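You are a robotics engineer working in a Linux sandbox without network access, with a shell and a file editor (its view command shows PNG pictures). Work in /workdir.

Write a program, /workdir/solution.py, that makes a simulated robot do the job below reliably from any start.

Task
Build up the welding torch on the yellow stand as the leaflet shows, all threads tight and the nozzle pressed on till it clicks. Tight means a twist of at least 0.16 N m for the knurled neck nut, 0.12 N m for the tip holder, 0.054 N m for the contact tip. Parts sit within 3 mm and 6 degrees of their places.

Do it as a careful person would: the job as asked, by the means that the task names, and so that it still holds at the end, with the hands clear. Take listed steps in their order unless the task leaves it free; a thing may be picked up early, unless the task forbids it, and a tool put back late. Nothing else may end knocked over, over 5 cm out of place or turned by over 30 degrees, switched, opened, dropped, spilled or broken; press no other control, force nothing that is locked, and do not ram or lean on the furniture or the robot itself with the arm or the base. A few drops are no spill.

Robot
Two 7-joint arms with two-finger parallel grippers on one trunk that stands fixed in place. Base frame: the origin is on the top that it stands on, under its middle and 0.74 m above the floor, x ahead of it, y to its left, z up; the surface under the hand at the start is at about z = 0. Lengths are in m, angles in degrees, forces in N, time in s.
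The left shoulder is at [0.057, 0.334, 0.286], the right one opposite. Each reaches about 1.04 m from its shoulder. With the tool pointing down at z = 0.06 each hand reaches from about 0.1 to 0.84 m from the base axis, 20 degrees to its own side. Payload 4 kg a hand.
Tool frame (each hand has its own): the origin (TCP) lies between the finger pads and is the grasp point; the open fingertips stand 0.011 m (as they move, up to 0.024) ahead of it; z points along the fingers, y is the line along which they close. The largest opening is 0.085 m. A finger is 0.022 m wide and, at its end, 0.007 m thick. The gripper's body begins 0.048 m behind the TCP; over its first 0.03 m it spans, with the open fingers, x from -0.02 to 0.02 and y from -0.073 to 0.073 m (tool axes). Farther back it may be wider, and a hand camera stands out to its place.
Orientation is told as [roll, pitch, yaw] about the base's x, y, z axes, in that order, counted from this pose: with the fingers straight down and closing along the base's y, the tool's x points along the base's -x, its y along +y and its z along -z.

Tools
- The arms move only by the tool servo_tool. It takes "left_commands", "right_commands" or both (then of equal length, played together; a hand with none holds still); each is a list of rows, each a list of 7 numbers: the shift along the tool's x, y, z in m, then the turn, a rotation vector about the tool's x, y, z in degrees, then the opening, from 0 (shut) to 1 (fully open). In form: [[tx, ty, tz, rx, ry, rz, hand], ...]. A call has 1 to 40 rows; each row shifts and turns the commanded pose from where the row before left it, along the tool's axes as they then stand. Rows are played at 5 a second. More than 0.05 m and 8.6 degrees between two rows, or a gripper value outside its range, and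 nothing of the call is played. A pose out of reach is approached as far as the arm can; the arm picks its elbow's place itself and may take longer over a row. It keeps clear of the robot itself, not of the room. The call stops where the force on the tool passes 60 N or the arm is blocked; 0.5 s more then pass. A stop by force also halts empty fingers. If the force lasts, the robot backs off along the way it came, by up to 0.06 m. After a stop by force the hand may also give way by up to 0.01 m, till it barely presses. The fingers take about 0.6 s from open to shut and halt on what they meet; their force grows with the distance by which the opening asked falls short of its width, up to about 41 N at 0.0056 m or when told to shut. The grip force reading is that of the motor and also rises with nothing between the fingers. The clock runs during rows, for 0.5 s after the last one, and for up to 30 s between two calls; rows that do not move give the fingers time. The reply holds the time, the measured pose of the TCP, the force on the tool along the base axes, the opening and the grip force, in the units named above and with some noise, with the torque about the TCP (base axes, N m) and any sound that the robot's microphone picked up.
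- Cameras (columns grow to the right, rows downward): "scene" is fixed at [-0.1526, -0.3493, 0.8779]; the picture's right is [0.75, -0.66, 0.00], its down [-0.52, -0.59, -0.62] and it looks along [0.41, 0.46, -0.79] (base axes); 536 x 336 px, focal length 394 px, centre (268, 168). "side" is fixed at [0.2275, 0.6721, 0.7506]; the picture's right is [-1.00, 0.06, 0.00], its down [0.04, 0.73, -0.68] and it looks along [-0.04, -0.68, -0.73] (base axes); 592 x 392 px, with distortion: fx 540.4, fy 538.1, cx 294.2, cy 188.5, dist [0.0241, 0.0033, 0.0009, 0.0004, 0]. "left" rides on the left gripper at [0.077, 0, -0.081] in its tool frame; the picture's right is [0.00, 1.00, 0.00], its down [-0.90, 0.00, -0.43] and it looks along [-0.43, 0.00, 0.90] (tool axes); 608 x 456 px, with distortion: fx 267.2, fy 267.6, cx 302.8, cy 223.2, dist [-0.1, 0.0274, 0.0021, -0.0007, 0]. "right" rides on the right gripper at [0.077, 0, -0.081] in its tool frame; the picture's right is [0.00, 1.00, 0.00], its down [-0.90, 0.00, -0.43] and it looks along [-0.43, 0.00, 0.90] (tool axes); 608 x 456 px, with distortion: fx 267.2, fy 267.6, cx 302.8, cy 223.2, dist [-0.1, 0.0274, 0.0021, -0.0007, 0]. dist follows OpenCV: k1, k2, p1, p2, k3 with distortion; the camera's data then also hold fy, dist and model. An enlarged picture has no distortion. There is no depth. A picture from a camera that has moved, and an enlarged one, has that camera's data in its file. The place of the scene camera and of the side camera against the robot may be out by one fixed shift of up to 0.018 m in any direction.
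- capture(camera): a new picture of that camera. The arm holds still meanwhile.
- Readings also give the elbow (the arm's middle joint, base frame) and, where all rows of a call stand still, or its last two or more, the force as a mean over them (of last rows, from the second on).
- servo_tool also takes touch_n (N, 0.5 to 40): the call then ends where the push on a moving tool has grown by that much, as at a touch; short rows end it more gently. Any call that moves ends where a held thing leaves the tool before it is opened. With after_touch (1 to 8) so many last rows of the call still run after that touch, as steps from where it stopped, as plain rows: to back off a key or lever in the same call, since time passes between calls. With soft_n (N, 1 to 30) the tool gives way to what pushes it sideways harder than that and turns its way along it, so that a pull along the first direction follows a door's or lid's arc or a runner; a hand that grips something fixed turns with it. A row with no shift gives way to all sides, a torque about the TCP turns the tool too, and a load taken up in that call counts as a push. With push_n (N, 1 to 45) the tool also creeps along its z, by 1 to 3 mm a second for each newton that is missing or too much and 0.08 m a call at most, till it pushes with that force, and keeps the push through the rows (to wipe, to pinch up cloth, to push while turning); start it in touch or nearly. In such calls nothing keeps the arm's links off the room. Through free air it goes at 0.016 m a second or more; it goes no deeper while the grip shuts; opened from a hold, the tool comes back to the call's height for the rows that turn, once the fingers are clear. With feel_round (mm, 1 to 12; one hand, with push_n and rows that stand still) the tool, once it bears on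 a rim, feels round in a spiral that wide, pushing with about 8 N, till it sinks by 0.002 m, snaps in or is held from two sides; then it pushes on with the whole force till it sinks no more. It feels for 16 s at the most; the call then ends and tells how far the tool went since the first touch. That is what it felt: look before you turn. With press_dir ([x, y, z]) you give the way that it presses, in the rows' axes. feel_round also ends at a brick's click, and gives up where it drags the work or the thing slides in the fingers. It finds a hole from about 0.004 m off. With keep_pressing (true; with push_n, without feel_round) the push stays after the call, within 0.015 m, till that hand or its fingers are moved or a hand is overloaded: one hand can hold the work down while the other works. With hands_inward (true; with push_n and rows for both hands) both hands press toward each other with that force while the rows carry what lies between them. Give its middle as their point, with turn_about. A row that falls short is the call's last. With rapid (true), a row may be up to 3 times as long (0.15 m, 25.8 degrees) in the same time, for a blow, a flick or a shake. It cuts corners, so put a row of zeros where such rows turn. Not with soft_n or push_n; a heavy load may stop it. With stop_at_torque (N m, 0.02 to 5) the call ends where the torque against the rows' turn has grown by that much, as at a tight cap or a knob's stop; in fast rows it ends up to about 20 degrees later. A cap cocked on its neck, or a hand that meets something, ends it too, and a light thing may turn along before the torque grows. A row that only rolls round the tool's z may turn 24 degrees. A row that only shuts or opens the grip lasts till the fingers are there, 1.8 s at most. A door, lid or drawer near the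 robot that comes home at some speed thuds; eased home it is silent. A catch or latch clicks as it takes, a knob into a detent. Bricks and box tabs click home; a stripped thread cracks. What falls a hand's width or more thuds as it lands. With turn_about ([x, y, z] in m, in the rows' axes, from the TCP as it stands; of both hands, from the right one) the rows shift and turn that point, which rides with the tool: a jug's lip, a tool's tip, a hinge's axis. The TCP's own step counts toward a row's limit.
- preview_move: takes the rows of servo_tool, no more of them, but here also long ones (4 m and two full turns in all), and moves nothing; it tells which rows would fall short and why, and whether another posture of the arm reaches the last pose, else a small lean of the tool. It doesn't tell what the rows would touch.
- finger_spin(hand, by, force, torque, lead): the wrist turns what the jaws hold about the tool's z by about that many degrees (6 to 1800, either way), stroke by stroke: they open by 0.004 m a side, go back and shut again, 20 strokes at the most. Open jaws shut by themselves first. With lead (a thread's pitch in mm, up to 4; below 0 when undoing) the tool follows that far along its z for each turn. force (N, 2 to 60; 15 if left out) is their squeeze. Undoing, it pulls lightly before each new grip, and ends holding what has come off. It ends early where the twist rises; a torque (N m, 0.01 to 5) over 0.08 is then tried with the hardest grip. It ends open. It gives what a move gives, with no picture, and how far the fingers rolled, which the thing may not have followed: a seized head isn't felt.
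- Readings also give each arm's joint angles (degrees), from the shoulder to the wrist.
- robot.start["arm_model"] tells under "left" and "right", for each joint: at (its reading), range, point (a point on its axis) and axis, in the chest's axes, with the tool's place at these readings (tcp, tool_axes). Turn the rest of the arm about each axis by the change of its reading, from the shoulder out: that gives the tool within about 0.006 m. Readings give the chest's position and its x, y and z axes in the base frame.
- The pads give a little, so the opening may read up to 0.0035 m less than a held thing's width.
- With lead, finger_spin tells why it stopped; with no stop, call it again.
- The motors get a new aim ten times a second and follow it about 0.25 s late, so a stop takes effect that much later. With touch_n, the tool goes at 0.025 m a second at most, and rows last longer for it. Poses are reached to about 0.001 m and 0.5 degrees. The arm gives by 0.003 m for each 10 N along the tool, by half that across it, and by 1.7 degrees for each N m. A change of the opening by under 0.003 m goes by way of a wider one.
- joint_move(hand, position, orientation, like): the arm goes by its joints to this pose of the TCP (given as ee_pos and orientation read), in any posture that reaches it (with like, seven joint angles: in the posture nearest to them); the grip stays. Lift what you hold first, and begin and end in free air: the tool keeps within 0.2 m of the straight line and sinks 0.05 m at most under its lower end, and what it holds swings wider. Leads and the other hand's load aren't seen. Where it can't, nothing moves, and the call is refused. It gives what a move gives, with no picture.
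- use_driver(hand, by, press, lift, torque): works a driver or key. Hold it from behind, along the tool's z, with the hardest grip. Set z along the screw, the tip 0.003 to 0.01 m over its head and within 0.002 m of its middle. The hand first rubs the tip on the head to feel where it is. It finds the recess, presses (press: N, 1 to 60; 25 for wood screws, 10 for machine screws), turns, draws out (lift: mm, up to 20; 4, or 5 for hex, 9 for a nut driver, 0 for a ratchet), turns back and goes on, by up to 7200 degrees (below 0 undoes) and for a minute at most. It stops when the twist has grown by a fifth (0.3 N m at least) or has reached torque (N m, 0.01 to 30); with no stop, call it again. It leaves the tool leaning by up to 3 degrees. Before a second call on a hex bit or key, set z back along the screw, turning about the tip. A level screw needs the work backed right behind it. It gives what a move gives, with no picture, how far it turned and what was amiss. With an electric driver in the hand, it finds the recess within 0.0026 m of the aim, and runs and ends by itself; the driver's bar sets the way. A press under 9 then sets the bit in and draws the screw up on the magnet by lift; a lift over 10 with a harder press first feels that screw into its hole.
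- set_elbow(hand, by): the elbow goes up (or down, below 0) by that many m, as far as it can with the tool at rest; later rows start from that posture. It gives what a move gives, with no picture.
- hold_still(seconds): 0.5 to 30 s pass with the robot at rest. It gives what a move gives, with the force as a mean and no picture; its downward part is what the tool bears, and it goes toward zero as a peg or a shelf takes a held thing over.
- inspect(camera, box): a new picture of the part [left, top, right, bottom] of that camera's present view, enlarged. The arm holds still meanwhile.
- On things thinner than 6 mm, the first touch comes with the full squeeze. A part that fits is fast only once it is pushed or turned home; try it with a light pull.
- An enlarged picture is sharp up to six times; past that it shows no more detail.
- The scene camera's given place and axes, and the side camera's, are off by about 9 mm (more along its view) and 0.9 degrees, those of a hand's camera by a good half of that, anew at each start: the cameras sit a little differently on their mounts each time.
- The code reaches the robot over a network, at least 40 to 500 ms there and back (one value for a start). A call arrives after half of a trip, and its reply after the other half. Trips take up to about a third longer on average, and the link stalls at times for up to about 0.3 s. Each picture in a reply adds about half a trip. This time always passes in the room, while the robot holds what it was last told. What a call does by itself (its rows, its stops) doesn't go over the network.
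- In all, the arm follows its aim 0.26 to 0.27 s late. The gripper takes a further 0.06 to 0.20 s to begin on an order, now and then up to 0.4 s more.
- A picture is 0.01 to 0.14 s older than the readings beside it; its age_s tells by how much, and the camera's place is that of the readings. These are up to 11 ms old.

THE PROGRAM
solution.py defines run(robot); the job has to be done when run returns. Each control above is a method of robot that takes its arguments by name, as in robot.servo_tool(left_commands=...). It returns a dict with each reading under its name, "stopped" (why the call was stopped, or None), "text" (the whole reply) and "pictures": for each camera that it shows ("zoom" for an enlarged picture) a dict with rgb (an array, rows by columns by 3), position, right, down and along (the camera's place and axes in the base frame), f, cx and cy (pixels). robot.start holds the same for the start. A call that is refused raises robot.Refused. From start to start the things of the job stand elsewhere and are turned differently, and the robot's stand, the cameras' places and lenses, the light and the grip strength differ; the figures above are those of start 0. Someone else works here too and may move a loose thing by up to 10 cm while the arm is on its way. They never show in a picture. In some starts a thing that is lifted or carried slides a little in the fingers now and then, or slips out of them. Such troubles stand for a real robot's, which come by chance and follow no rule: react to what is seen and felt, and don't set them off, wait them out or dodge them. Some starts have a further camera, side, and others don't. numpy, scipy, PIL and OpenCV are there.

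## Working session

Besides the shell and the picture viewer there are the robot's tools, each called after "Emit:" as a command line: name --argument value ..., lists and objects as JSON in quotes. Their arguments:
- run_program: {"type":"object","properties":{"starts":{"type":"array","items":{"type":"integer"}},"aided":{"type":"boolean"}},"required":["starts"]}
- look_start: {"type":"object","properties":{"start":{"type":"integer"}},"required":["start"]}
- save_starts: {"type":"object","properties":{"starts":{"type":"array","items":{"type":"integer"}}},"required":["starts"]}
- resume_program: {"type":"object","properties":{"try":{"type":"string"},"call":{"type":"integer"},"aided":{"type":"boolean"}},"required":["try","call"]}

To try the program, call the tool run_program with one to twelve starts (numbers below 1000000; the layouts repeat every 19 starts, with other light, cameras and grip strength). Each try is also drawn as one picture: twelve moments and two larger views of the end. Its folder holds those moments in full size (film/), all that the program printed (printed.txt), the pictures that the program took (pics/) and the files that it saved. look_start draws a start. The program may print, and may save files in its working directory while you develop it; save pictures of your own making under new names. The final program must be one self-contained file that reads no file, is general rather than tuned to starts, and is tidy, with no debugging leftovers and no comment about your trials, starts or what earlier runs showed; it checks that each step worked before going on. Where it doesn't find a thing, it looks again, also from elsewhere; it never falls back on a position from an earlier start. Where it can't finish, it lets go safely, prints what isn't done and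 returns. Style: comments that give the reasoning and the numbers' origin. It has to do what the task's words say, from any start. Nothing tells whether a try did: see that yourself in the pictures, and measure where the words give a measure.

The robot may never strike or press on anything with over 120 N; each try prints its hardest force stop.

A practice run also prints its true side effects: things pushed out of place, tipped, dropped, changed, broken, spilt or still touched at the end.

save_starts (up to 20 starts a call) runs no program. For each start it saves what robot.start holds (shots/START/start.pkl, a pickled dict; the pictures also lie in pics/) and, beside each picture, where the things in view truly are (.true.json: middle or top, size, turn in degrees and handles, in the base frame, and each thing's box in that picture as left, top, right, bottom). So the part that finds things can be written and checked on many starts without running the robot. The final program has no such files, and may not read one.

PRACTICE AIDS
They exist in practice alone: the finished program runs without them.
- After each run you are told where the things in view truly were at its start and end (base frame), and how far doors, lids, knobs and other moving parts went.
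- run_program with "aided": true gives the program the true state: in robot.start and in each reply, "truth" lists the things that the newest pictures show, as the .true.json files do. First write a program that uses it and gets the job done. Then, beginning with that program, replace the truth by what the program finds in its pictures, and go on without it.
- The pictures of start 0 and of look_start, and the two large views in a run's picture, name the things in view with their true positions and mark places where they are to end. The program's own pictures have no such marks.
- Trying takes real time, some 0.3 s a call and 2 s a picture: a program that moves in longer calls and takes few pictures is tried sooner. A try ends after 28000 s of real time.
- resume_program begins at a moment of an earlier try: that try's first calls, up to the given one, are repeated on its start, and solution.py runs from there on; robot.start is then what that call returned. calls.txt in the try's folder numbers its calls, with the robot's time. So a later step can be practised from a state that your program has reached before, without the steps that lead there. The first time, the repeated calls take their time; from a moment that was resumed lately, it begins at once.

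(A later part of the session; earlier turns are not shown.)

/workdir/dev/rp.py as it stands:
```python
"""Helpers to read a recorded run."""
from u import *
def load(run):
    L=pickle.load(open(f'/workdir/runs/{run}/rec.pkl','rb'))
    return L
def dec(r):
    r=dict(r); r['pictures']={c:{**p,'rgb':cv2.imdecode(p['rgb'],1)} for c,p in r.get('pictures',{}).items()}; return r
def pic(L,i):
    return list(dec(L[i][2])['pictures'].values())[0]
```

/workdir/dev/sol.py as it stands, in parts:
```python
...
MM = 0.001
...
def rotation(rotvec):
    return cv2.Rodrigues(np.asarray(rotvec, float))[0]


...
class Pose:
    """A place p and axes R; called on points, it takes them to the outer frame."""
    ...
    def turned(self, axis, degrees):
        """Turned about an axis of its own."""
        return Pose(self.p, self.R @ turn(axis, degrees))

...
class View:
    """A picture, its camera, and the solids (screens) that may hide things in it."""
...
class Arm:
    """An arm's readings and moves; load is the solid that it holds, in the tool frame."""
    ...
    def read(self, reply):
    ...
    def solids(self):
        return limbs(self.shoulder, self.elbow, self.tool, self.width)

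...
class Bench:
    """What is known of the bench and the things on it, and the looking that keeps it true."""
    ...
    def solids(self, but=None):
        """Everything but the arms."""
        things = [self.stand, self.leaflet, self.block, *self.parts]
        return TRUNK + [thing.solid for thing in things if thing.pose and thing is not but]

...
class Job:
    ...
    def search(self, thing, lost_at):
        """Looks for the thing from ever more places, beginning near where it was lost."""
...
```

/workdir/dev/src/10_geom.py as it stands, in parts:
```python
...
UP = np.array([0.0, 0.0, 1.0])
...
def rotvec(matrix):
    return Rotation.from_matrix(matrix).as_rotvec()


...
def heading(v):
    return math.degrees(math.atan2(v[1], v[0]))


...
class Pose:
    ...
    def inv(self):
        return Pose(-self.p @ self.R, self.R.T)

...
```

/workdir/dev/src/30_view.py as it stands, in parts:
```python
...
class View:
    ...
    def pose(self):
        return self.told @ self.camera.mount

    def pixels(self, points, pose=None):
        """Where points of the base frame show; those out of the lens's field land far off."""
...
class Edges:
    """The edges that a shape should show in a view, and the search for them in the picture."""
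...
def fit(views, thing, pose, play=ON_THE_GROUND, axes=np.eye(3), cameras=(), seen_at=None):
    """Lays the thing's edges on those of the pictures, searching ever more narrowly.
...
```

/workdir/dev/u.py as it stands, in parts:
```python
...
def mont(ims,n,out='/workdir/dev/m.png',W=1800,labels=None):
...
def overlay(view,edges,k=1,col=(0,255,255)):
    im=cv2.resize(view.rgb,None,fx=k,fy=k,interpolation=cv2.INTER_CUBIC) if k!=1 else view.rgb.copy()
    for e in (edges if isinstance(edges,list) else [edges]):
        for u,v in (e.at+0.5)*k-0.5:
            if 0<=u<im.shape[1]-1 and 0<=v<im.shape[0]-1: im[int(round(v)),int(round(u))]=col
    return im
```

```bash
cd /workdir/runs; for r in 019_start12 019_start5; do echo == $r; grep -v " NO " $r/printed.txt | sed -n '3,62p' | cut -c1-175; done
```

```text
== 019_start12
CAL [ 0.2404 -0.1405  0.    ] -90.19 
    left [ 9.  -4.9 -1.6] [ 0.08 -0.12 -0.22] 
    right [ 0.1 -0.8 -4.7] [ 0.81  0.25 -0.13] 
    scene [ 1.8 12.6 -2.4] [-0.3  -0.15  0.27]
 #42 t106 reco leaflet ri OK s0.78 sh1.00 c0.87 alt0.00 [ 0.4793 -0.25    0.1325] tilt0.0 err [-2.7 -3.  -0.5] T0 1.0s
 #43 t106 reco block ri OK s0.80 sh0.86 c0.83 alt0.00 [ 0.2244 -0.461   0.012 ] tilt0.0 err [-1.6 -1.   0. ] T0 0.3s
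 #44 t106 reco neck ri OK s0.81 sh0.95 c0.23 alt0.19 [ 0.211  -0.4885  0.065 ] tilt0.0 err [-2.  -1.5  0. ] T0 0.2s
 #45 t106 reco nozzle ri OK s0.94 sh1.00 c0.80 alt0.48 [0.2175 0.1195 0.0335] tilt0.0 err [ 1.5  0.5 -0.5] T0 0.4s
 #46 t106 reco nut ri OK s0.76 sh1.00 c0.82 alt0.48 [0.1872 0.2576 0.0095] tilt0.0 err [ 2.2  0.6 -0.5] T0 0.5s
 #47 t106 reco insulator le OK s0.72 sh1.00 c0.81 alt0.52 [0.343  0.0258 0.007 ] tilt0.0 err [ 1.  -0.2  0. ] T0 0.4s
 #48 t106 reco holder le OK s0.85 sh1.00 c0.82 alt0.54 [ 0.2444 -0.3257  0.014 ] tilt0.0 err [ 0.4 -0.7  0. ] T0 0.5s
 #49 t106 reco diffuser ri OK s0.81 sh1.00 c0.30 alt0.49 [0.0991 0.1463 0.007 ] tilt0.0 err [1.1 1.3 0. ] T0 0.3s
 #50 t106 reco tip le OK s0.74 sh1.00 c0.80 alt0.66 [ 0.1667 -0.3005  0.016 ] tilt0.0 err [-0.3 -0.5  0. ] T0 0.4s
PLAN torch neck right lean -20 [ 0.2103 -0.4931  0.1068] q [-63.  22. 131.  16.  45.  22.]
 #53 t123 reco block ri OK s0.94 sh1.00 c0.75 alt0.00 [ 0.2251 -0.462   0.012 ] tilt0.0 err [-0.9 -2.   0. ] T0 0.0s
 #54 t123 reco neck ri OK s0.80 sh0.97 c0.24 alt0.25 [ 0.2124 -0.489   0.065 ] tilt0.0 err [-0.6 -2.   0. ] T0 0.2s
   #59 t145 servo r [0.2813, -0.2156, 0.2226] F [0.3, -0.4, 0.0] T [0.0, 0.01, 0.0] w 0.0001 heard: thud stopped in row 36 (right hand): the held thing left the tool; the comm
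The torch neck: it slipped out of the fingers.
 #70 t157 reco block sc OK s0.81 sh0.80 c0.60 alt0.00 [ 0.2274 -0.4641  0.012 ] tilt0.0 err [ 1.4 -4.1  0. ] T0 0.3s
 #81 t171 reco block sc OK s0.81 sh0.80 c0.60 alt0.00 [ 0.2269 -0.4637  0.012 ] tilt0.0 err [ 0.9 -3.7  0. ] T0 0.3s
 #90 t188 reco block le OK s0.90 sh1.00 c0.93 alt0.00 [ 0.2267 -0.4612  0.012 ] tilt0.0 err [ 0.7 -1.2  0. ] T0 0.3s
 #99 t208 reco block ri OK s0.90 sh0.57 c0.66 alt0.00 [ 0.2246 -0.4619  0.012 ] tilt0.0 err [-1.4 -1.9  0. ] T0 0.3s
 #107 t229 reco block le OK s0.87 sh1.00 c0.75 alt0.00 [ 0.2254 -0.4601  0.012 ] tilt0.0 err [-0.6 -0.1  0. ] T0 0.3s
 #126 t273 reco block le OK s0.73 sh0.49 c0.60 alt0.00 [ 0.229  -0.4618  0.012 ] tilt0.0 err [ 3.  -1.8  0. ] T0 0.3s
 #153 t354 reco block le OK s0.96 sh1.00 c0.95 alt0.00 [ 0.227  -0.4598  0.012 ] tilt0.0 err [1.  0.2 0. ] T0 0.2s
   REFUSED joint_move it found no way there; nothing moved
   #159 t365 set_e l [0.6019, -0.0654, 0.407] F [-0.8, 0.8, -0.1] T [-0.01, 0.03, -0.03] w 0.0852 left hand out of reach, approached as far as the arm can: row 1
 #163 t372 reco block ri OK s0.86 sh0.60 c0.68 alt0.00 [ 0.2258 -0.4606  0.012 ] tilt0.0 err [-0.2 -0.6  0. ] T0 0.3s
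 #183 t423 reco block ri OK s0.93 sh0.66 c0.64 alt0.00 [ 0.2264 -0.4622  0.012 ] tilt0.0 err [ 0.4 -2.2  0. ] T0 0.3s
 #202 t483 reco block le OK s0.89 sh0.29 c0.31 alt0.00 [ 0.1861 -0.4736  0.012 ] tilt0.0 err [-39.9 -13.6   0. ] T0 0.3s
 #208 t500 reco block ri OK s0.82 sh0.42 c0.42 alt0.00 [ 0.225  -0.4592  0.012 ] tilt0.0 err [-1.   0.8  0. ] T0 0.3s
Giving up: the torch neck is nowhere to be seen. Not done: torch neck, knurled neck nut, insulator, tip holder, gas diffuser, contact tip, gas nozzle
real 685 cpu 64 sim 605.5 calls 250
== 019_start5
CAL [ 0.4419 -0.1106  0.    ] -0.1 
    left [ 0.8  2.4 12.8] [0.08 0.13 0.14] 
    right [-0.1  3.7 -1.9] [0.15 0.13 0.34] 
    scene [ 2.2 15.9 14.8] [ 0.52  0.33 -1.47] 
    side [-6.9 12.9  3.6] [-0.28  0.31 -0.23]
 #43 t95 reco leaflet sc OK s0.80 sh0.95 c0.87 alt0.00 [0.502  0.2265 0.1325] tilt0.0 err [ 6.   4.5 -0.5] T0 1.0s
 #44 t95 reco block ri OK s0.66 sh1.00 c0.87 alt0.00 [ 0.6791 -0.0205  0.012 ] tilt0.0 err [5.1 1.5 0. ] T0 0.3s
 #46 t95 reco neck le OK s0.77 sh0.93 c0.23 alt0.23 [ 0.706  -0.0184  0.065 ] tilt0.0 err [ 3.  -1.4  0. ] T0 0.2s
 #47 t95 reco nozzle sc OK s0.84 sh1.00 c0.73 alt0.43 [ 0.4335 -0.0127  0.0335] tilt0.0 err [ 1.5  1.3 -0.5] T0 0.5s
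 #49 t95 reco nut sc OK s0.73 sh1.00 c0.80 alt0.52 [ 0.256  -0.1471  0.0095] tilt0.0 err [-1.  -0.1 -0.5] T0 0.5s
 #50 t95 reco insulator ri OK s0.69 sh1.00 c0.87 alt0.50 [ 0.1044 -0.1915  0.007 ] tilt0.0 err [ 1.4 -1.5  0. ] T0 0.4s
 #51 t95 reco holder sc OK s0.85 sh1.00 c0.88 alt0.49 [ 0.6779 -0.1897  0.014 ] tilt0.0 err [ 5.9 -3.7  0. ] T0 0.5s
 #52 t95 reco diffuser sc OK s0.70 sh1.00 c0.35 alt0.39 [ 0.3357 -0.2406  0.007 ] tilt0.0 err [ 0.7 -1.6  0. ] T0 0.3s
 #53 t95 reco tip sc OK s0.70 sh1.00 c0.78 alt0.49 [ 0.7425 -0.1952  0.016 ] tilt0.0 err [ 6.5 -4.2  0. ] T0 0.4s
PLAN torch neck right lean 10 [ 0.7024 -0.0203  0.106 ] q [26. 59. 49.  0. 63. -2.]
 #55 t110 reco block ri OK s0.67 sh1.00 c0.93 alt0.00 [ 0.6742 -0.0227  0.012 ] tilt0.0 err [ 0.2 -0.7  0. ] T0 0.0s
 #56 t110 reco neck ri OK s0.70 sh1.00 c0.31 alt0.14 [ 0.7024 -0.0181  0.065 ] tilt0.0 err [-0.6 -1.1  0. ] T0 0.1s
   #67 t135 servo r [0.4372, -0.1113, 0.1932] F [0.4, -0.2, 0.3] T [-0.01, -0.03, 0.0] w 0.0167 stopped in row 6 (right hand): TOUCH; the commanded pose now lies on the row's 
   #69 t138 servo r [0.4375, -0.1106, 0.1932] F [0.3, -0.7, 0.7] T [0.0, 0.02, 0.04] w 0.0167 stopped in row 4 (right hand): TOUCH; the commanded pose now lies on the row's li
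   #71 t141 servo r [0.438, -0.1118, 0.1929] F [0.4, 0.5, -0.5] T [0.05, -0.02, 0.03] w 0.0167 stopped in row 4 (right hand): TOUCH; the commanded pose now lies on the row's l
   #73 t144 servo r [0.438, -0.1117, 0.1933] F [-0.1, -0.5, 0.5] T [-0.02, 0.01, 0.01] w 0.0167 stopped in row 5 (right hand): TOUCH; the commanded pose now lies on the row's 
   #75 t148 servo r [0.4376, -0.1127, 0.193] F [0.4, -0.3, 0.0] T [-0.04, -0.01, 0.0] w 0.0167 stopped in row 4 (right hand): TOUCH; the commanded pose now lies on the row's l
   #77 t151 servo r [0.4361, -0.1126, 0.1929] F [-0.6, 0.1, 0.2] T [0.02, -0.01, 0.01] w 0.0167 stopped in row 4 (right hand): TOUCH; the commanded pose now lies on the row's 
   #79 t154 servo r [0.4366, -0.1117, 0.1932] F [0.0, -0.1, 1.8] T [-0.01, 0.01, -0.05] w 0.0167 stopped in row 3 (right hand): TOUCH; the commanded pose now lies on the row's
   #87 t164 servo r [0.437, -0.1125, 0.1931] F [0.1, -0.4, 0.5] T [-0.01, -0.09, 0.01] w 0.0167 stopped in row 7 (right hand): TOUCH; the commanded pose now lies on the row's 
   #89 t168 servo r [0.4376, -0.1106, 0.193] F [0.4, -0.9, 0.5] T [-0.02, -0.01, 0.01] w 0.0167 stopped in row 5 (right hand): TOUCH; the commanded pose now lies on the row's 
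   #91 t171 servo r [0.4375, -0.1119, 0.1932] F [-0.6, -0.5, 0.1] T [0.02, 0.05, 0.02] w 0.0167 stopped in row 4 (right hand): TOUCH; the commanded pose now lies on the row's 
   #93 t174 servo r [0.4377, -0.1119, 0.1929] F [-0.1, 1.0, 0.1] T [-0.03, 0.0, 0.03] w 0.0167 stopped in row 4 (right hand): TOUCH; the commanded pose now lies on the row's l
   #95 t177 servo r [0.4377, -0.1124, 0.1931] F [-0.2, 0.0, -1.1] T [-0.02, 0.0, 0.0] w 0.0167 stopped in row 4 (right hand): TOUCH; the commanded pose now lies on the row's l
   #97 t180 servo r [0.4364, -0.1117, 0.1931] F [1.0, 0.1, -0.1] T [-0.02, -0.01, -0.02] w 0.0167 stopped in row 3 (right hand): TOUCH; the commanded pose now lies on the row'
   #99 t183 servo r [0.437, -0.1096, 0.1931] F [0.2, -0.6, -0.1] T [-0.01, -0.02, 0.04] w 0.0167 stopped in row 5 (right hand): TOUCH; the commanded pose now lies on the row's
   #101 t187 servo r [0.4382, -0.1106, 0.193] F [-0.8, 0.5, 0.4] T [-0.03, -0.01, -0.04] w 0.0167 stopped in row 4 (right hand): TOUCH; the commanded pose now lies on the row'
   #103 t190 servo r [0.4389, -0.1109, 0.1931] F [0.2, 0.0, -0.6] T [0.0, 0.01, 0.0] w 0.0167 stopped in row 4 (right hand): TOUCH; the commanded pose now lies on the row's li
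   #105 t193 servo r [0.4396, -0.1124, 0.1931] F [-0.7, 1.3, 0.1] T [0.02, 0.05, 0.01] w 0.0167 stopped in row 3 (right hand): TOUCH; the commanded pose now lies on the row's 
   #107 t196 servo r [0.4383, -0.1134, 0.1931] F [0.3, 0.7, -0.1] T [0.01, -0.01, 0.0] w 0.0167 stopped in row 5 (right hand): TOUCH; the commanded pose now lies on the row's 
   #109 t199 servo r [0.4375, -0.1136, 0.1931] F [-0.7, 0.6, -0.1] T [-0.03, 0.03, 0.02] w 0.0167 stopped in row 4 (right hand): TOUCH; the commanded pose now lies on the row'
   #111 t202 servo r [0.4363, -0.1127, 0.1932] F [0.6, 0.4, 0.4] T [-0.02, 0.05, -0.03] w 0.0167 stopped in row 4 (right hand): TOUCH; the commanded pose now lies on the row's
   #113 t205 servo r [0.4349, -0.113, 0.1932] F [0.9, 0.9, -0.4] T [-0.02, -0.02, -0.01] w 0.0167 stopped in row 4 (right hand): TOUCH; the commanded pose now lies on the row'
   #115 t208 servo r [0.4363, -0.1113, 0.1929] F [0.0, 0.2, 0.5] T [-0.01, -0.02, -0.02] w 0.0167 stopped in row 4 (right hand): TOUCH; the commanded pose now lies on the row'
   #117 t212 servo r [0.436, -0.1103, 0.1933] F [-0.6, -1.3, 0.3] T [0.04, 0.0, 0.0] w 0.0167 stopped in row 4 (right hand): TOUCH; the commanded pose now lies on the row's li
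The torch neck: it catches on its way down.
 #122 t220 meas neck ri+sc OK s0.57 sh0.95 c0.32 alt0.00 [ 0.5872 -0.2804  0.1804] tilt0.9 err [-3.8 -0.4 -8.6] T0 0.3s
PLAN torch neck right lean -10 [ 0.5929 -0.2797  0.0933] q [ 4. 49. 72.  3. 68. 13.]
 #134 t238 reco block le OK s0.84 sh1.00 c0.78 alt0.00 [ 0.6764 -0.0231  0.012 ] tilt0.0 err [ 2.4 -1.1  0. ] T0 0.3s
 #142 t238 reco neck le OK s0.68 sh1.00 c0.23 alt0.46 [ 0.5992 -0.294   0.041 ] tilt0.0 err [  6.2 -16.  -14. ] T0 0.7s
PLAN torch neck right lean -10 [ 0.6032 -0.2945  0.082 ] q [ 3. 51. 70.  2. 69.  9.]
 #149 t246 reco block le OK s0.83 sh1.00 c0.78 alt0.00 [ 0.6763 -0.0231  0.012 ] tilt0.0 err [ 2.3 -1.1  0. ] T0 0.3s
 #156 t246 reco neck le OK s0.67 sh1.00 c0.23 alt0.40 [ 0.5991 -0.294   0.041 ] tilt0.0 err [  6.1 -16.  -14. ] T0 0.8s
   #157 t259 servo r [0.6028, -0.2961, 0.1238] F [-0.1, 0.1, 0.9] T [-0.02, 0.01, -0.01] w 0.0268 stopped in row 26 (right hand): TOUCH; the commanded pose now lies on the row
The torch neck: the right hand touched something on its way.
PLAN torch neck right lean -10 [ 0.6021 -0.2968  0.082 ] q [-0. 49. 74.  8. 64. 39.]
 #166 t264 reco block ri OK s0.82 sh1.00 c0.70 alt0.00 [ 0.6744 -0.0219  0.012 ] tilt0.0 err [0.4 0.1 0. ] T0 0.3s
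 #175 t264 reco neck ri OK s0.61 sh1.00 c0.26 alt0.25 [ 0.5868 -0.2726  0.041 ] tilt0.0 err [ -6.2   5.4 -14. ] T0 0.8s
PLAN torch neck right lean -10 [ 0.5899 -0.2753  0.082 ] q [ 2. 48. 77.  8. 63. 39.]
 #182 t274 reco block le OK s0.82 sh1.00 c0.78 alt0.00 [ 0.6764 -0.0232  0.012 ] tilt0.0 err [ 2.4 -1.2  0. ] T0 0.3s
 #191 t274 reco neck ri OK s0.56 sh1.00 c0.23 alt0.21 [ 0.5923 -0.279   0.041 ] tilt0.0 err [ -0.7  -1.  -14. ] T0 0.9s
   #202 t306 servo r [0.4444, -0.114, 0.1797] F [0.0, -0.1, -0.2] T [0.01, 0.02, 0.0] w 0.0168 stopped in row 16 (right hand): TOUCH; the commanded pose now lies on the row's 
The torch neck: it did not stay in its place.
 #219 t318 reco block le OK s0.83 sh1.00 c0.78 alt0.00 [ 0.6763 -0.0232  0.012 ] tilt0.0 err [ 2.3 -1.2  0. ] T0 0.3s
 #227 t318 reco neck le OK s0.76 sh0.85 c0.19 alt0.00 [ 0.4581 -0.0232  0.0097] tilt92.0 err [ 2.1 -1.2 -0.3] T92 0.8s
```

```bash
cd /workdir/dev; export OMP_NUM_THREADS=1 OPENBLAS_NUM_THREADS=1; cat >> rp.py <<'EOF'
import re,sol
from sol import *
class Run:
    def __init__(s,name):
        s.L=load(name); s.start=dec(s.L[0][2]); s.txt=open(f'/workdir/runs/{name}/printed.txt').read()
        s.arms={n:Arm(s,n) for n in('left','right')}; s.bench=Bench(s,list(s.arms.values())); s.cams={c.name:c for c in s.bench.cameras}
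        num=lambda t:np.array([float(x) for x in t.split()])
        m=re.search(r'CAL \[(.*?)\] (\S+)',s.txt)
        if m: s.bench.stand.pose=Pose(num(m[1])).turned('z',float(m[2]))
        for n,a,b in re.findall(r'\n    (left|right|scene|side) \[(.*?)\] \[(.*?)\]',s.txt):
            s.cams[n].mount=Pose(num(a)*MM,rotation(np.radians(num(b)))); s.cams[n].calibrated=True
        s.parts={p.name.split()[-1]:p for p in s.bench.parts}
    def at(s,i):
        for n,k,r in s.L[:i+1]:
            if isinstance(r,dict) and 'left_ee_pos' in r:
                last=r
        for a in s.arms.values(): a.read(last)
    def view(s,i):
        s.at(i); return View(pic(s.L,i),s.cams[s.L[i][1]['camera']])
    def truth(s,i,name):
        for n,k,r in s.L[i::-1]:
            for t in (r.get('truth',[]) if isinstance(r,dict) else []):
                if t['name'].split()[-1]==name: return {a:b for a,b in t.items() if a not in('box','size','name')}
    def calls(s,a,b):
        for i in range(a,b):
            n,k,r=s.L[i]; h=k.get('hand') or ('left' if 'left_commands' in k else 'right')
            print(i,n[:7],{x[:7]:(y if 'commands' not in x else len(y)) for x,y in k.items() if x not in('position','orientation','like')},*([r['time'],r[h+'_ee_pos'],r[h+'_orientation'],r[h+'_wrist_force'],r[h+'_torque'],r[h+'_width'],r['stopped'] and r['stopped'][:30],r.get('heard','')] if isinstance(r,dict) and 'left_ee_pos' in r else []))
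EOF
grep " meas " ../runs/019_start5/printed.txt | cut -c1-170; python3 -c "
from rp import *
R=Run('019_start5'); R.calls(54,70); R.calls(80,88)
ids=[56,62,63,81,82,121,122,197,198]
ids=[i for i in range(55,210) if R.L[i][0]=='inspect' and (i<124 or i>195)]
for i in ids: print(i,R.truth(i,'neck'))
mont([pic(R.L,i)['rgb'] for i in ids[:12]],4,labels=ids)
"
```

```text
 #63 t127 meas neck ri+le NO s0.48 sh0.97 c0.40 alt0.00 [ 0.4413 -0.1101  0.1801] tilt1.0 err [-1.7 -1.1  0.1] T1 0.3s
 #83 t157 meas neck ri+le NO s0.49 sh0.95 c0.42 alt0.00 [ 0.4435 -0.1107  0.1808] tilt1.9 err [ 0.5 -0.7  0.8] T0 0.3s
 #122 t220 meas neck ri+sc OK s0.57 sh0.95 c0.32 alt0.00 [ 0.5872 -0.2804  0.1804] tilt0.9 err [-3.8 -0.4 -8.6] T0 0.3s
 #198 t296 meas neck ri+le NO s0.26 sh0.94 c0.16 alt0.00 [ 0.442  -0.1126  0.1802] tilt1.1 err [ -0.   -0.6 -13.8] T1 0.3s
 #206 t310 meas neck ri+le NO s0.12 sh0.94 c0.28 alt0.00 [ 0.4416 -0.1112  0.138 ] tilt0.7 err [-14.4 -89.2 128. ] T92 0.2s
 #210 t318 meas neck le+sc NO s0.12 sh0.83 c0.26 alt0.00 [ 0.4417 -0.1108  0.134 ] tilt0.7 err [-14.3 -88.8 124. ] T92 0.2s
 #212 t318 meas neck le+sc NO s0.12 sh0.92 c0.26 alt0.00 [ 0.4417 -0.1093  0.1364] tilt0.7 err [-14.3 -87.3 126.4] T92 0.2s
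 #214 t318 meas neck le+sc NO s0.12 sh0.83 c0.26 alt0.00 [ 0.4418 -0.1108  0.134 ] tilt0.4 err [-14.2 -88.8 124. ] T92 0.2s
 #237 t368 meas neck le+sc NO s0.52 sh0.92 c0.36 alt0.00 [0.241  0.0015 0.1487] tilt91.4 err [3.  0.5 3.7] T92 0.3s
 #293 t467 meas neck le+sc OK s0.69 sh0.94 c0.20 alt0.00 [ 0.4432 -0.109   0.1839] tilt0.5 err [ 1.2 -0.   0.9] T0 0.3s
 #313 t497 meas neck le+sc OK s0.70 sh0.93 c0.20 alt0.00 [ 0.4426 -0.1109  0.1799] tilt0.1 err [ 1.6 -0.9  0.9] T0 0.3s
 #352 t561 meas neck le+ri OK s0.62 sh0.91 c0.23 alt0.00 [ 0.5209 -0.2794  0.1445] tilt92.9 err [ 0.9  0.6 -0.5] T92 0.3s
54 servo_t {'right_c': 21} 109.8 [0.7042, -0.0198, 0.2428] [-0.3, 9.9, -152.4] [0.4, 0.3, 0.5] [0.0, 0.0, 0.01] 0.0853 None 
55 inspect {'camera': 'right', 'box': [207, 150, 383, 282]}
56 inspect {'camera': 'right', 'box': [213, 138, 393, 273]}
57 servo_t {'right_c': 31, 'touch_n': 4} 118.2 [0.7, -0.0193, 0.1085] [0.0, 10.1, -157.1] [0.2, -0.4, -0.3] [0.01, 0.05, 0.03] 0.0273 None 
58 servo_t {'right_c': 3, 'touch_n': 4} 119.5 [0.698, -0.02, 0.1061] [0.0, 10.1, -157.6] [1.5, -0.2, 0.5] [0.0, 0.02, 0.01] 0.0273 None 
59 servo_t {'right_c': 2} 120.9 [0.6981, -0.02, 0.1062] [0.0, 10.1, -157.6] [-0.3, -0.7, -0.4] [-0.02, -0.01, 0.0] 0.0167 None 
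60 servo_t {'right_c': 9} 123.4 [0.6982, -0.0189, 0.2424] [0.0, 10.1, -157.6] [0.3, -0.4, -0.2] [0.0, -0.02, -0.01] 0.0167 None 
61 servo_t {'right_c': 16} 127.4 [0.4362, -0.1112, 0.2204] [0.1, 10.3, -165.1] [0.0, 1.2, -0.6] [0.02, 0.0, 0.01] 0.0167 None 
62 inspect {'camera': 'right', 'box': [145, 133, 462, 371]}
63 inspect {'camera': 'left', 'box': [482, 116, 601, 205]}
64 servo_t {'right_c': 2} 129.4 [0.4386, -0.1122, 0.2212] [-0.3, 9.9, -165.7] [-0.4, -0.4, -1.3] [0.03, -0.01, 0.02] 0.0167 None 
65 servo_t {'right_c': 6, 'touch_n': 3} 131.4 [0.4375, -0.1134, 0.2006] [0.1, 10.3, -165.1] [-0.2, 0.3, -0.3] [0.0, 0.01, -0.01] 0.0167 None 
66 servo_t {'right_c': 5} 133.1 [0.4374, -0.1122, 0.1986] [0.2, 10.1, -165.5] [-0.2, -0.1, -1.6] [-0.02, 0.04, -0.02] 0.0167 None 
67 servo_t {'right_c': 16, 'touch_n': 2.5} 135.1 [0.4372, -0.1113, 0.1932] [0.2, 10.1, -165.5] [0.4, -0.2, 0.3] [-0.01, -0.03, 0.0] 0.0167 stopped in row 6 (right hand): 
68 servo_t {'right_c': 4} 136.6 [0.4375, -0.1109, 0.1955] [-0.1, 9.7, -165.0] [-0.2, 0.2, -1.1] [-0.03, -0.02, 0.01] 0.0167 None 
69 servo_t {'right_c': 14, 'touch_n': 2.5} 138.2 [0.4375, -0.1106, 0.1932] [-0.1, 9.7, -165.0] [0.3, -0.7, 0.7] [0.0, 0.02, 0.04] 0.0167 stopped in row 4 (right hand): 
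80 servo_t {'right_c': 8} 155.9 [0.4367, -0.111, 0.2209] [-0.2, 9.7, -165.0] [-0.4, 0.5, -1.8] [0.03, 0.01, 0.01] 0.0167 None 
81 servo_t {'right_c': 2} 157.0 [0.4374, -0.1116, 0.2211] [0.2, 10.0, -165.4] [0.2, 0.0, -0.7] [0.01, -0.02, 0.0] 0.0167 None 
82 inspect {'camera': 'right', 'box': [145, 133, 462, 371]}
83 inspect {'camera': 'left', 'box': [483, 115, 602, 204]}
84 servo_t {'right_c': 2} 159.0 [0.4374, -0.1117, 0.2207] [-0.2, 10.3, -165.5] [-0.5, 0.7, -1.6] [-0.02, 0.02, -0.03] 0.0167 None 
85 servo_t {'right_c': 5, 'touch_n': 3} 160.7 [0.4372, -0.1122, 0.2016] [-0.2, 10.3, -165.5] [-0.5, 1.6, -0.7] [-0.01, 0.02, -0.02] 0.0167 None 
86 servo_t {'right_c': 4} 162.2 [0.4374, -0.1122, 0.1991] [0.1, 10.0, -165.4] [-0.2, 0.0, -1.6] [0.02, 0.01, 0.0] 0.0167 None 
87 servo_t {'right_c': 16, 'touch_n': 2.5} 164.3 [0.437, -0.1125, 0.1931] [0.2, 10.1, -165.4] [0.1, -0.4, 0.5] [-0.01, -0.09, 0.01] 0.0167 stopped in row 7 (right hand): 
55 {'centre': [0.703, -0.017, 0.065], 'yaw': 10.0, 'tilt': 0, 'foot_top_z': [0.01, 0.12]}
56 {'centre': [0.703, -0.017, 0.065], 'yaw': 10.0, 'tilt': 0, 'foot_top_z': [0.01, 0.12]}
62 {'centre': [0.443, -0.109, 0.18], 'yaw': 2.0, 'tilt': 1, 'foot_top_z': [0.125, 0.235]}
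63 {'centre': [0.443, -0.109, 0.18], 'yaw': 2.0, 'tilt': 1, 'foot_top_z': [0.125, 0.235]}
82 {'centre': [0.443, -0.11, 0.18], 'yaw': 2.0, 'tilt': 0, 'foot_top_z': [0.125, 0.235]}
83 {'centre': [0.443, -0.11, 0.18], 'yaw': 2.0, 'tilt': 0, 'foot_top_z': [0.125, 0.235]}
121 {'centre': [0.591, -0.28, 0.189], 'yaw': -18.0, 'tilt': 0, 'foot_top_z': [0.134, 0.244]}
122 {'centre': [0.591, -0.28, 0.189], 'yaw': -18.0, 'tilt': 0, 'foot_top_z': [0.134, 0.244]}
197 {'centre': [0.442, -0.112, 0.194], 'yaw': -27.0, 'tilt': 1, 'foot_top_z': [0.139, 0.249]}
198 {'centre': [0.442, -0.112, 0.194], 'yaw': -27.0, 'tilt': 1, 'foot_top_z': [0.139, 0.249]}
205 {'centre': [0.456, -0.022, 0.01], 'yaw': -50.0, 'tilt': 92, 'foot_top_z': [-0.005, 0.024]}
206 {'centre': [0.456, -0.022, 0.01], 'yaw': -50.0, 'tilt': 92, 'foot_top_z': [-0.005, 0.024]}
209 {'centre': [0.456, -0.022, 0.01], 'yaw': -50.0, 'tilt': 92, 'foot_top_z': [-0.005, 0.024]}
```

View /workdir/dev/m.png

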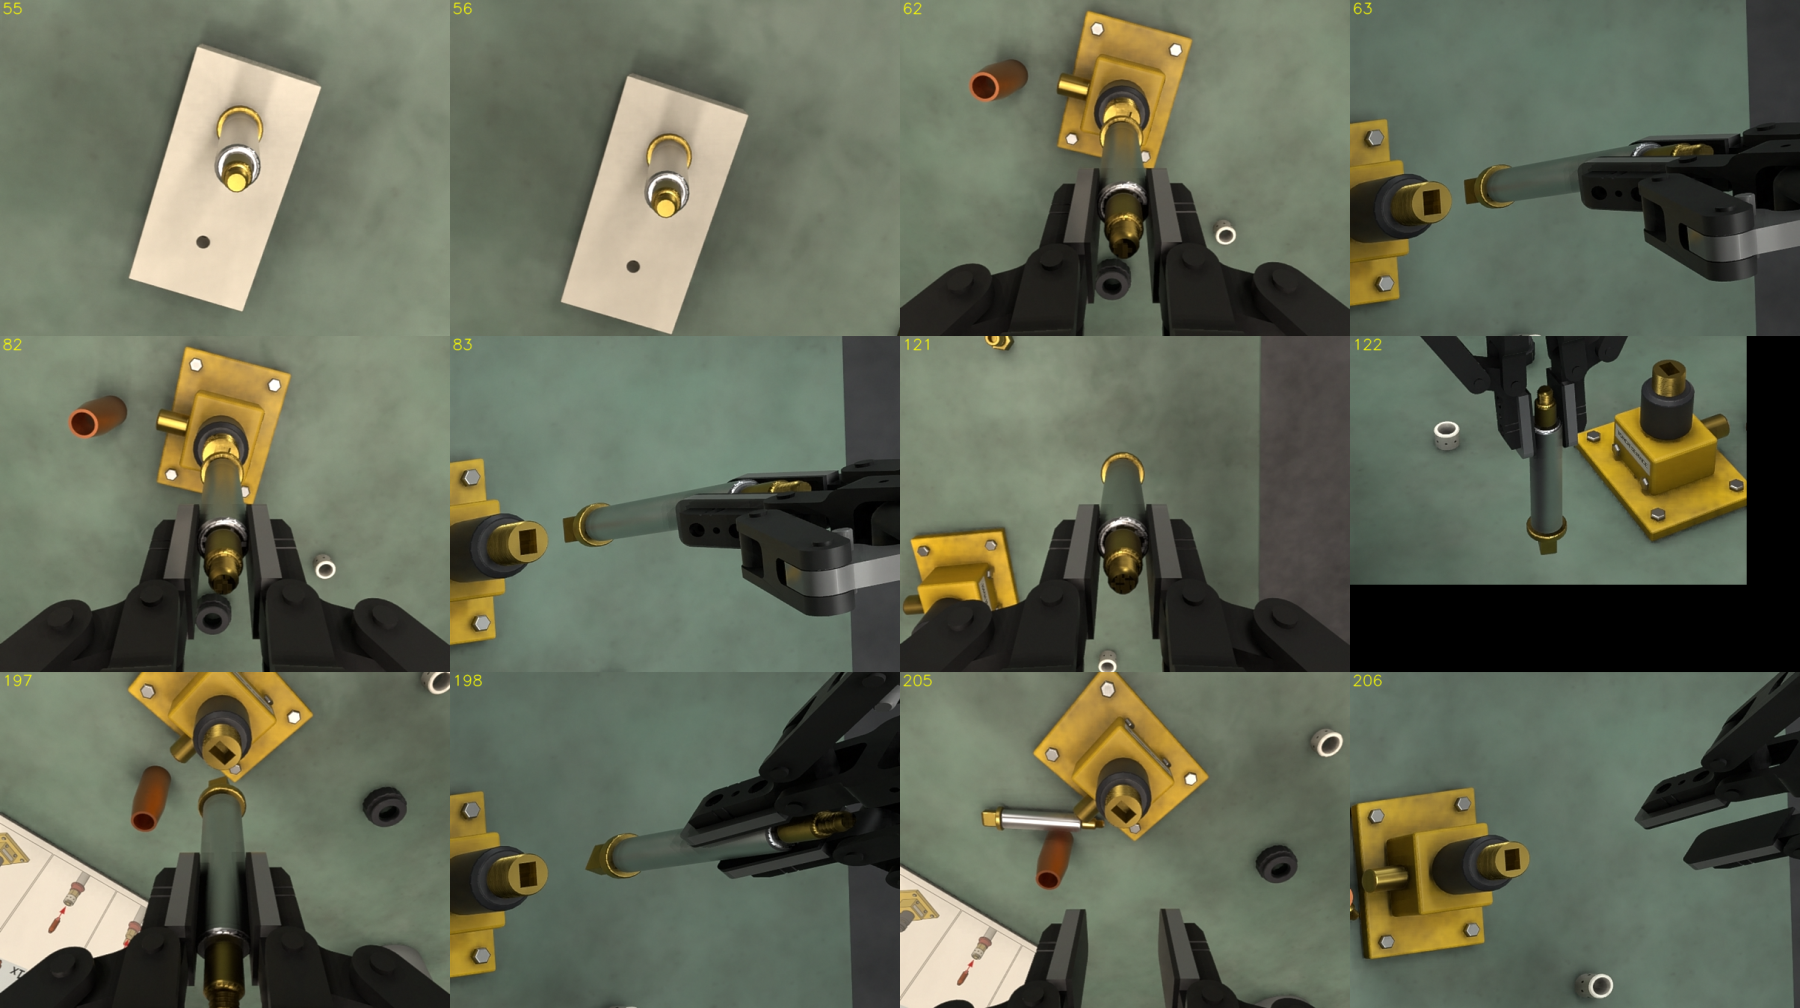

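```bash
cd /workdir/dev; export OMP_NUM_THREADS=1 OPENBLAS_NUM_THREADS=1; grep -v " NO " ../runs/019_start5/printed.txt | grep -v "reco block" | sed -n '56,200p' | cut -c1-110 | awk 'NR<14 || !/TOUCH/' | head -40; python3 -c "
from rp import *
R=Run('019_start5'); st=R.bench.stand; nk=R.parts['neck']
ims=[]
for i in (62,63,82,83,122,197,198,205,206):
    v=R.view(i); v.screens=[s for a in R.arms.values() for s in a.solids[:2]]
    f=fit([v],st,st.pose); print(i,v.camera.name,(f.pose.p-st.pose.p)*1e3,round(heading(f.pose.R[:,0]),2),round(f.support,2))
for ij in ((62,63),(82,83)):
    vs=[R.view(i) for i in ij]
    for v in vs: v.screens=[s for a in R.arms.values() for s in a.solids[:2]]
    f=fit(vs,nk,Pose([0.442,-0.110,0.125]),(3,3,3,3,3,5)); print(f.pose.p,f.pose(nk.shape.middle),np.degrees(rotvec(f.pose.R)),f.support, (R.arms['right'].tool.inv()@f.pose)([[0,0,0],[0,0,.08]]))
    for v in vs:
        c=(v.pixels(f.pose(UP*0.035))*2).astype(int); im=overlay(v,[Edges(v,nk.shape,f.pose),Edges(v,st.shape,st.pose)],2); ims.append(im[max(0,c[1]-260):c[1]+300,max(0,c[0]-330):c[0]+330])
mont(ims,4,W=2000)
"
```

```text
PLAN torch neck NONE
PLAN torch neck NONE
PLAN torch neck left lean -100 [ 0.4728 -0.0109  0.0294] q [-35.  50.  85. -10.  48. -68.]
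 #229 t351 reco nozzle le OK s0.77 sh1.00 c0.87 alt0.33 [ 0.4325 -0.0126  0.0335] tilt0.0 err [ 1.5 -0.6 -0.5]
 #230 t351 reco neck le OK s0.58 sh1.00 c0.26 alt0.20 [ 0.4578 -0.0229  0.0097] tilt92.0 err [ 1.8 -0.9 -0.3] 
   #240 t378 servo l [0.2599, 0.0069, 0.0302] F [-0.3, -0.3, 0.3] T [-0.03, -0.05, -0.01] w 0.0168 stopped in 
PLAN torch neck left lean 60 [0.2492 0.0029 0.0298] q [-85.  43. 119.  53.  40.  27.]
 #282 t422 reco neck le OK s0.76 sh1.00 c0.25 alt0.19 [ 0.2427 -0.0018  0.0097] tilt92.0 err [ 2.7 -0.8 -0.3] 
PLAN torch neck left lean -70 [0.2555 0.0028 0.03  ] q [ -77.   39.  120.   46.   31. -138.]
 #285 t443 reco neck le OK s0.67 sh1.00 c0.22 alt0.00 [ 0.2426 -0.0018  0.0097] tilt92.0 err [ 2.6 -0.8 -0.3] 
 #293 t467 meas neck le+sc OK s0.69 sh0.94 c0.20 alt0.00 [ 0.4432 -0.109   0.1839] tilt0.5 err [ 1.2 -0.   0.9
   #297 t474 servo l [0.4201, -0.1106, 0.1357] F [0.0, -0.5, 0.3] T [0.03, -0.01, 0.02] w 0.0169 stopped in ro
   #299 t478 servo l [0.4219, -0.1088, 0.1357] F [-0.6, -0.6, -0.2] T [0.02, -0.01, 0.0] w 0.0169 stopped in r
   #301 t481 servo l [0.4216, -0.1092, 0.1357] F [-0.1, 1.0, -0.7] T [0.0, 0.0, -0.01] w 0.0169 stopped in row
   #303 t484 servo l [0.4214, -0.1108, 0.1355] F [-0.3, -0.7, 0.2] T [-0.01, -0.05, 0.0] w 0.0169 stopped in r
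   #305 t487 servo l [0.4207, -0.1118, 0.1357] F [0.0, -0.6, 0.8] T [-0.06, -0.02, 0.04] w 0.0169 stopped in r
   #307 t490 servo l [0.4193, -0.1109, 0.1359] F [0.2, -0.8, 0.4] T [-0.03, -0.05, -0.03] w 0.0169 stopped in 
   #309 t493 servo l [0.4206, -0.11, 0.1357] F [0.5, -1.1, 1.1] T [-0.03, -0.05, 0.0] w 0.0169 stopped in row 
 #313 t497 meas neck le+sc OK s0.70 sh0.93 c0.20 alt0.00 [ 0.4426 -0.1109  0.1799] tilt0.1 err [ 1.6 -0.9  0.9
   #317 t504 servo l [0.4215, -0.1106, 0.1355] F [0.4, -0.3, 0.4] T [0.0, -0.02, 0.01] w 0.0169 stopped in row
   #319 t508 servo l [0.4202, -0.1092, 0.1357] F [-0.3, -0.3, 0.7] T [0.0, -0.06, -0.05] w 0.0169 stopped in r
   #321 t511 servo l [0.4213, -0.1096, 0.1355] F [0.9, -0.5, -0.8] T [0.03, -0.04, 0.0] w 0.0169 stopped in ro
   #323 t514 servo l [0.4204, -0.1104, 0.1356] F [0.5, -1.3, 0.7] T [-0.02, 0.01, -0.01] w 0.0169 stopped in r
   #325 t517 servo l [0.4202, -0.1115, 0.1355] F [0.2, -0.6, 0.1] T [-0.02, -0.03, -0.01] w 0.0169 stopped in 
   #327 t520 servo l [0.4199, -0.1091, 0.1358] F [0.7, -0.3, 0.5] T [0.0, -0.04, 0.0] w 0.0169 stopped in row 
   #329 t523 servo l [0.4206, -0.1089, 0.1357] F [1.2, 0.5, -0.2] T [-0.01, -0.02, 0.02] w 0.0169 stopped in r
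   #331 t526 servo l [0.4226, -0.109, 0.1358] F [0.0, 0.6, 0.7] T [0.01, -0.02, -0.06] w 0.0169 stopped in row
   #333 t530 servo l [0.4221, -0.1096, 0.1356] F [0.7, -0.7, 0.4] T [-0.01, -0.07, 0.01] w 0.0169 stopped in r
   #335 t533 servo l [0.422, -0.1115, 0.1355] F [0.1, -0.5, 1.2] T [-0.01, -0.01, -0.01] w 0.0169 stopped in r
   #337 t536 servo l [0.4216, -0.1103, 0.1356] F [0.7, 0.0, 0.0] T [0.0, 0.0, -0.01] w 0.0169 stopped in row 4
   #339 t539 servo l [0.421, -0.1115, 0.1357] F [0.5, 0.6, 0.1] T [0.02, -0.03, -0.01] w 0.0169 stopped in row
   #341 t542 servo l [0.4196, -0.1116, 0.1355] F [0.7, 0.6, 0.0] T [-0.03, -0.03, -0.01] w 0.0169 stopped in r
   #343 t545 servo l [0.4184, -0.1105, 0.1357] F [0.0, -0.5, 0.7] T [-0.02, 0.01, -0.03] w 0.0169 stopped in r
   #345 t548 servo l [0.4189, -0.1094, 0.1357] F [1.1, -0.2, -0.1] T [-0.01, -0.01, 0.04] w 0.0169 stopped in 
   #347 t552 servo l [0.42, -0.1087, 0.1355] F [0.3, 0.3, 0.0] T [-0.01, 0.0, -0.01] w 0.0169 stopped in row 4
The torch neck: it catches on its way down.
 #352 t561 meas neck le+ri OK s0.62 sh0.91 c0.23 alt0.00 [ 0.5209 -0.2794  0.1445] tilt92.9 err [ 0.9  0.6 -0.
   #355 t572 servo l [0.5279, -0.2945, 0.0305] F [0.1, 0.7, 0.4] T [0.01, -0.05, 0.01] w 0.0169 stopped in row
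PLAN torch neck left lean -60 [ 0.5256 -0.2879  0.0288] q [-51.  61.  68. -14.  20.  21.]
 #429 t674 reco neck ri OK s0.74 sh0.45 c0.24 alt0.00 [ 0.5168 -0.2839  0.0097] tilt92.0 err [-1.2 -1.9 -0.3] 
62 right [-2.1748 -0.4092  0.    ] 0.08 0.69
63 left [-0.0819 -0.4159  0.    ] 0.04 0.76
82 right [-2.4095 -0.5036  0.    ] 0.06 0.67
83 left [-0.0782 -0.5057  0.    ] 0.21 0.75
122 scene [0.1051 0.2535 0.    ] -0.17 0.59
197 right [-2.3178 -0.6236  0.    ] -0.17 0.68
198 left [-0.0921 -0.43    0.    ] 0.06 0.74
205 right [-1.7759 -1.2297  0.    ] 0.27 0.62
206 left [-0.0241 -0.3731  0.    ] -0.12 0.7
[ 0.4449 -0.1099  0.1257] [ 0.4439 -0.1099  0.1807] [-0.087  -1.0121  2.1261] 0.5789488740459237 [[-0.0083  0.0009  0.0948]
 [ 0.0046  0.0005  0.0158]]
[ 0.4455 -0.1113  0.1258] [ 0.4434 -0.1107  0.1807] [-0.7161 -2.1611  3.697 ] 0.5015800856658775 [[-0.0088  0.0014  0.0953]
 [ 0.0025  0.0001  0.0161]]
```

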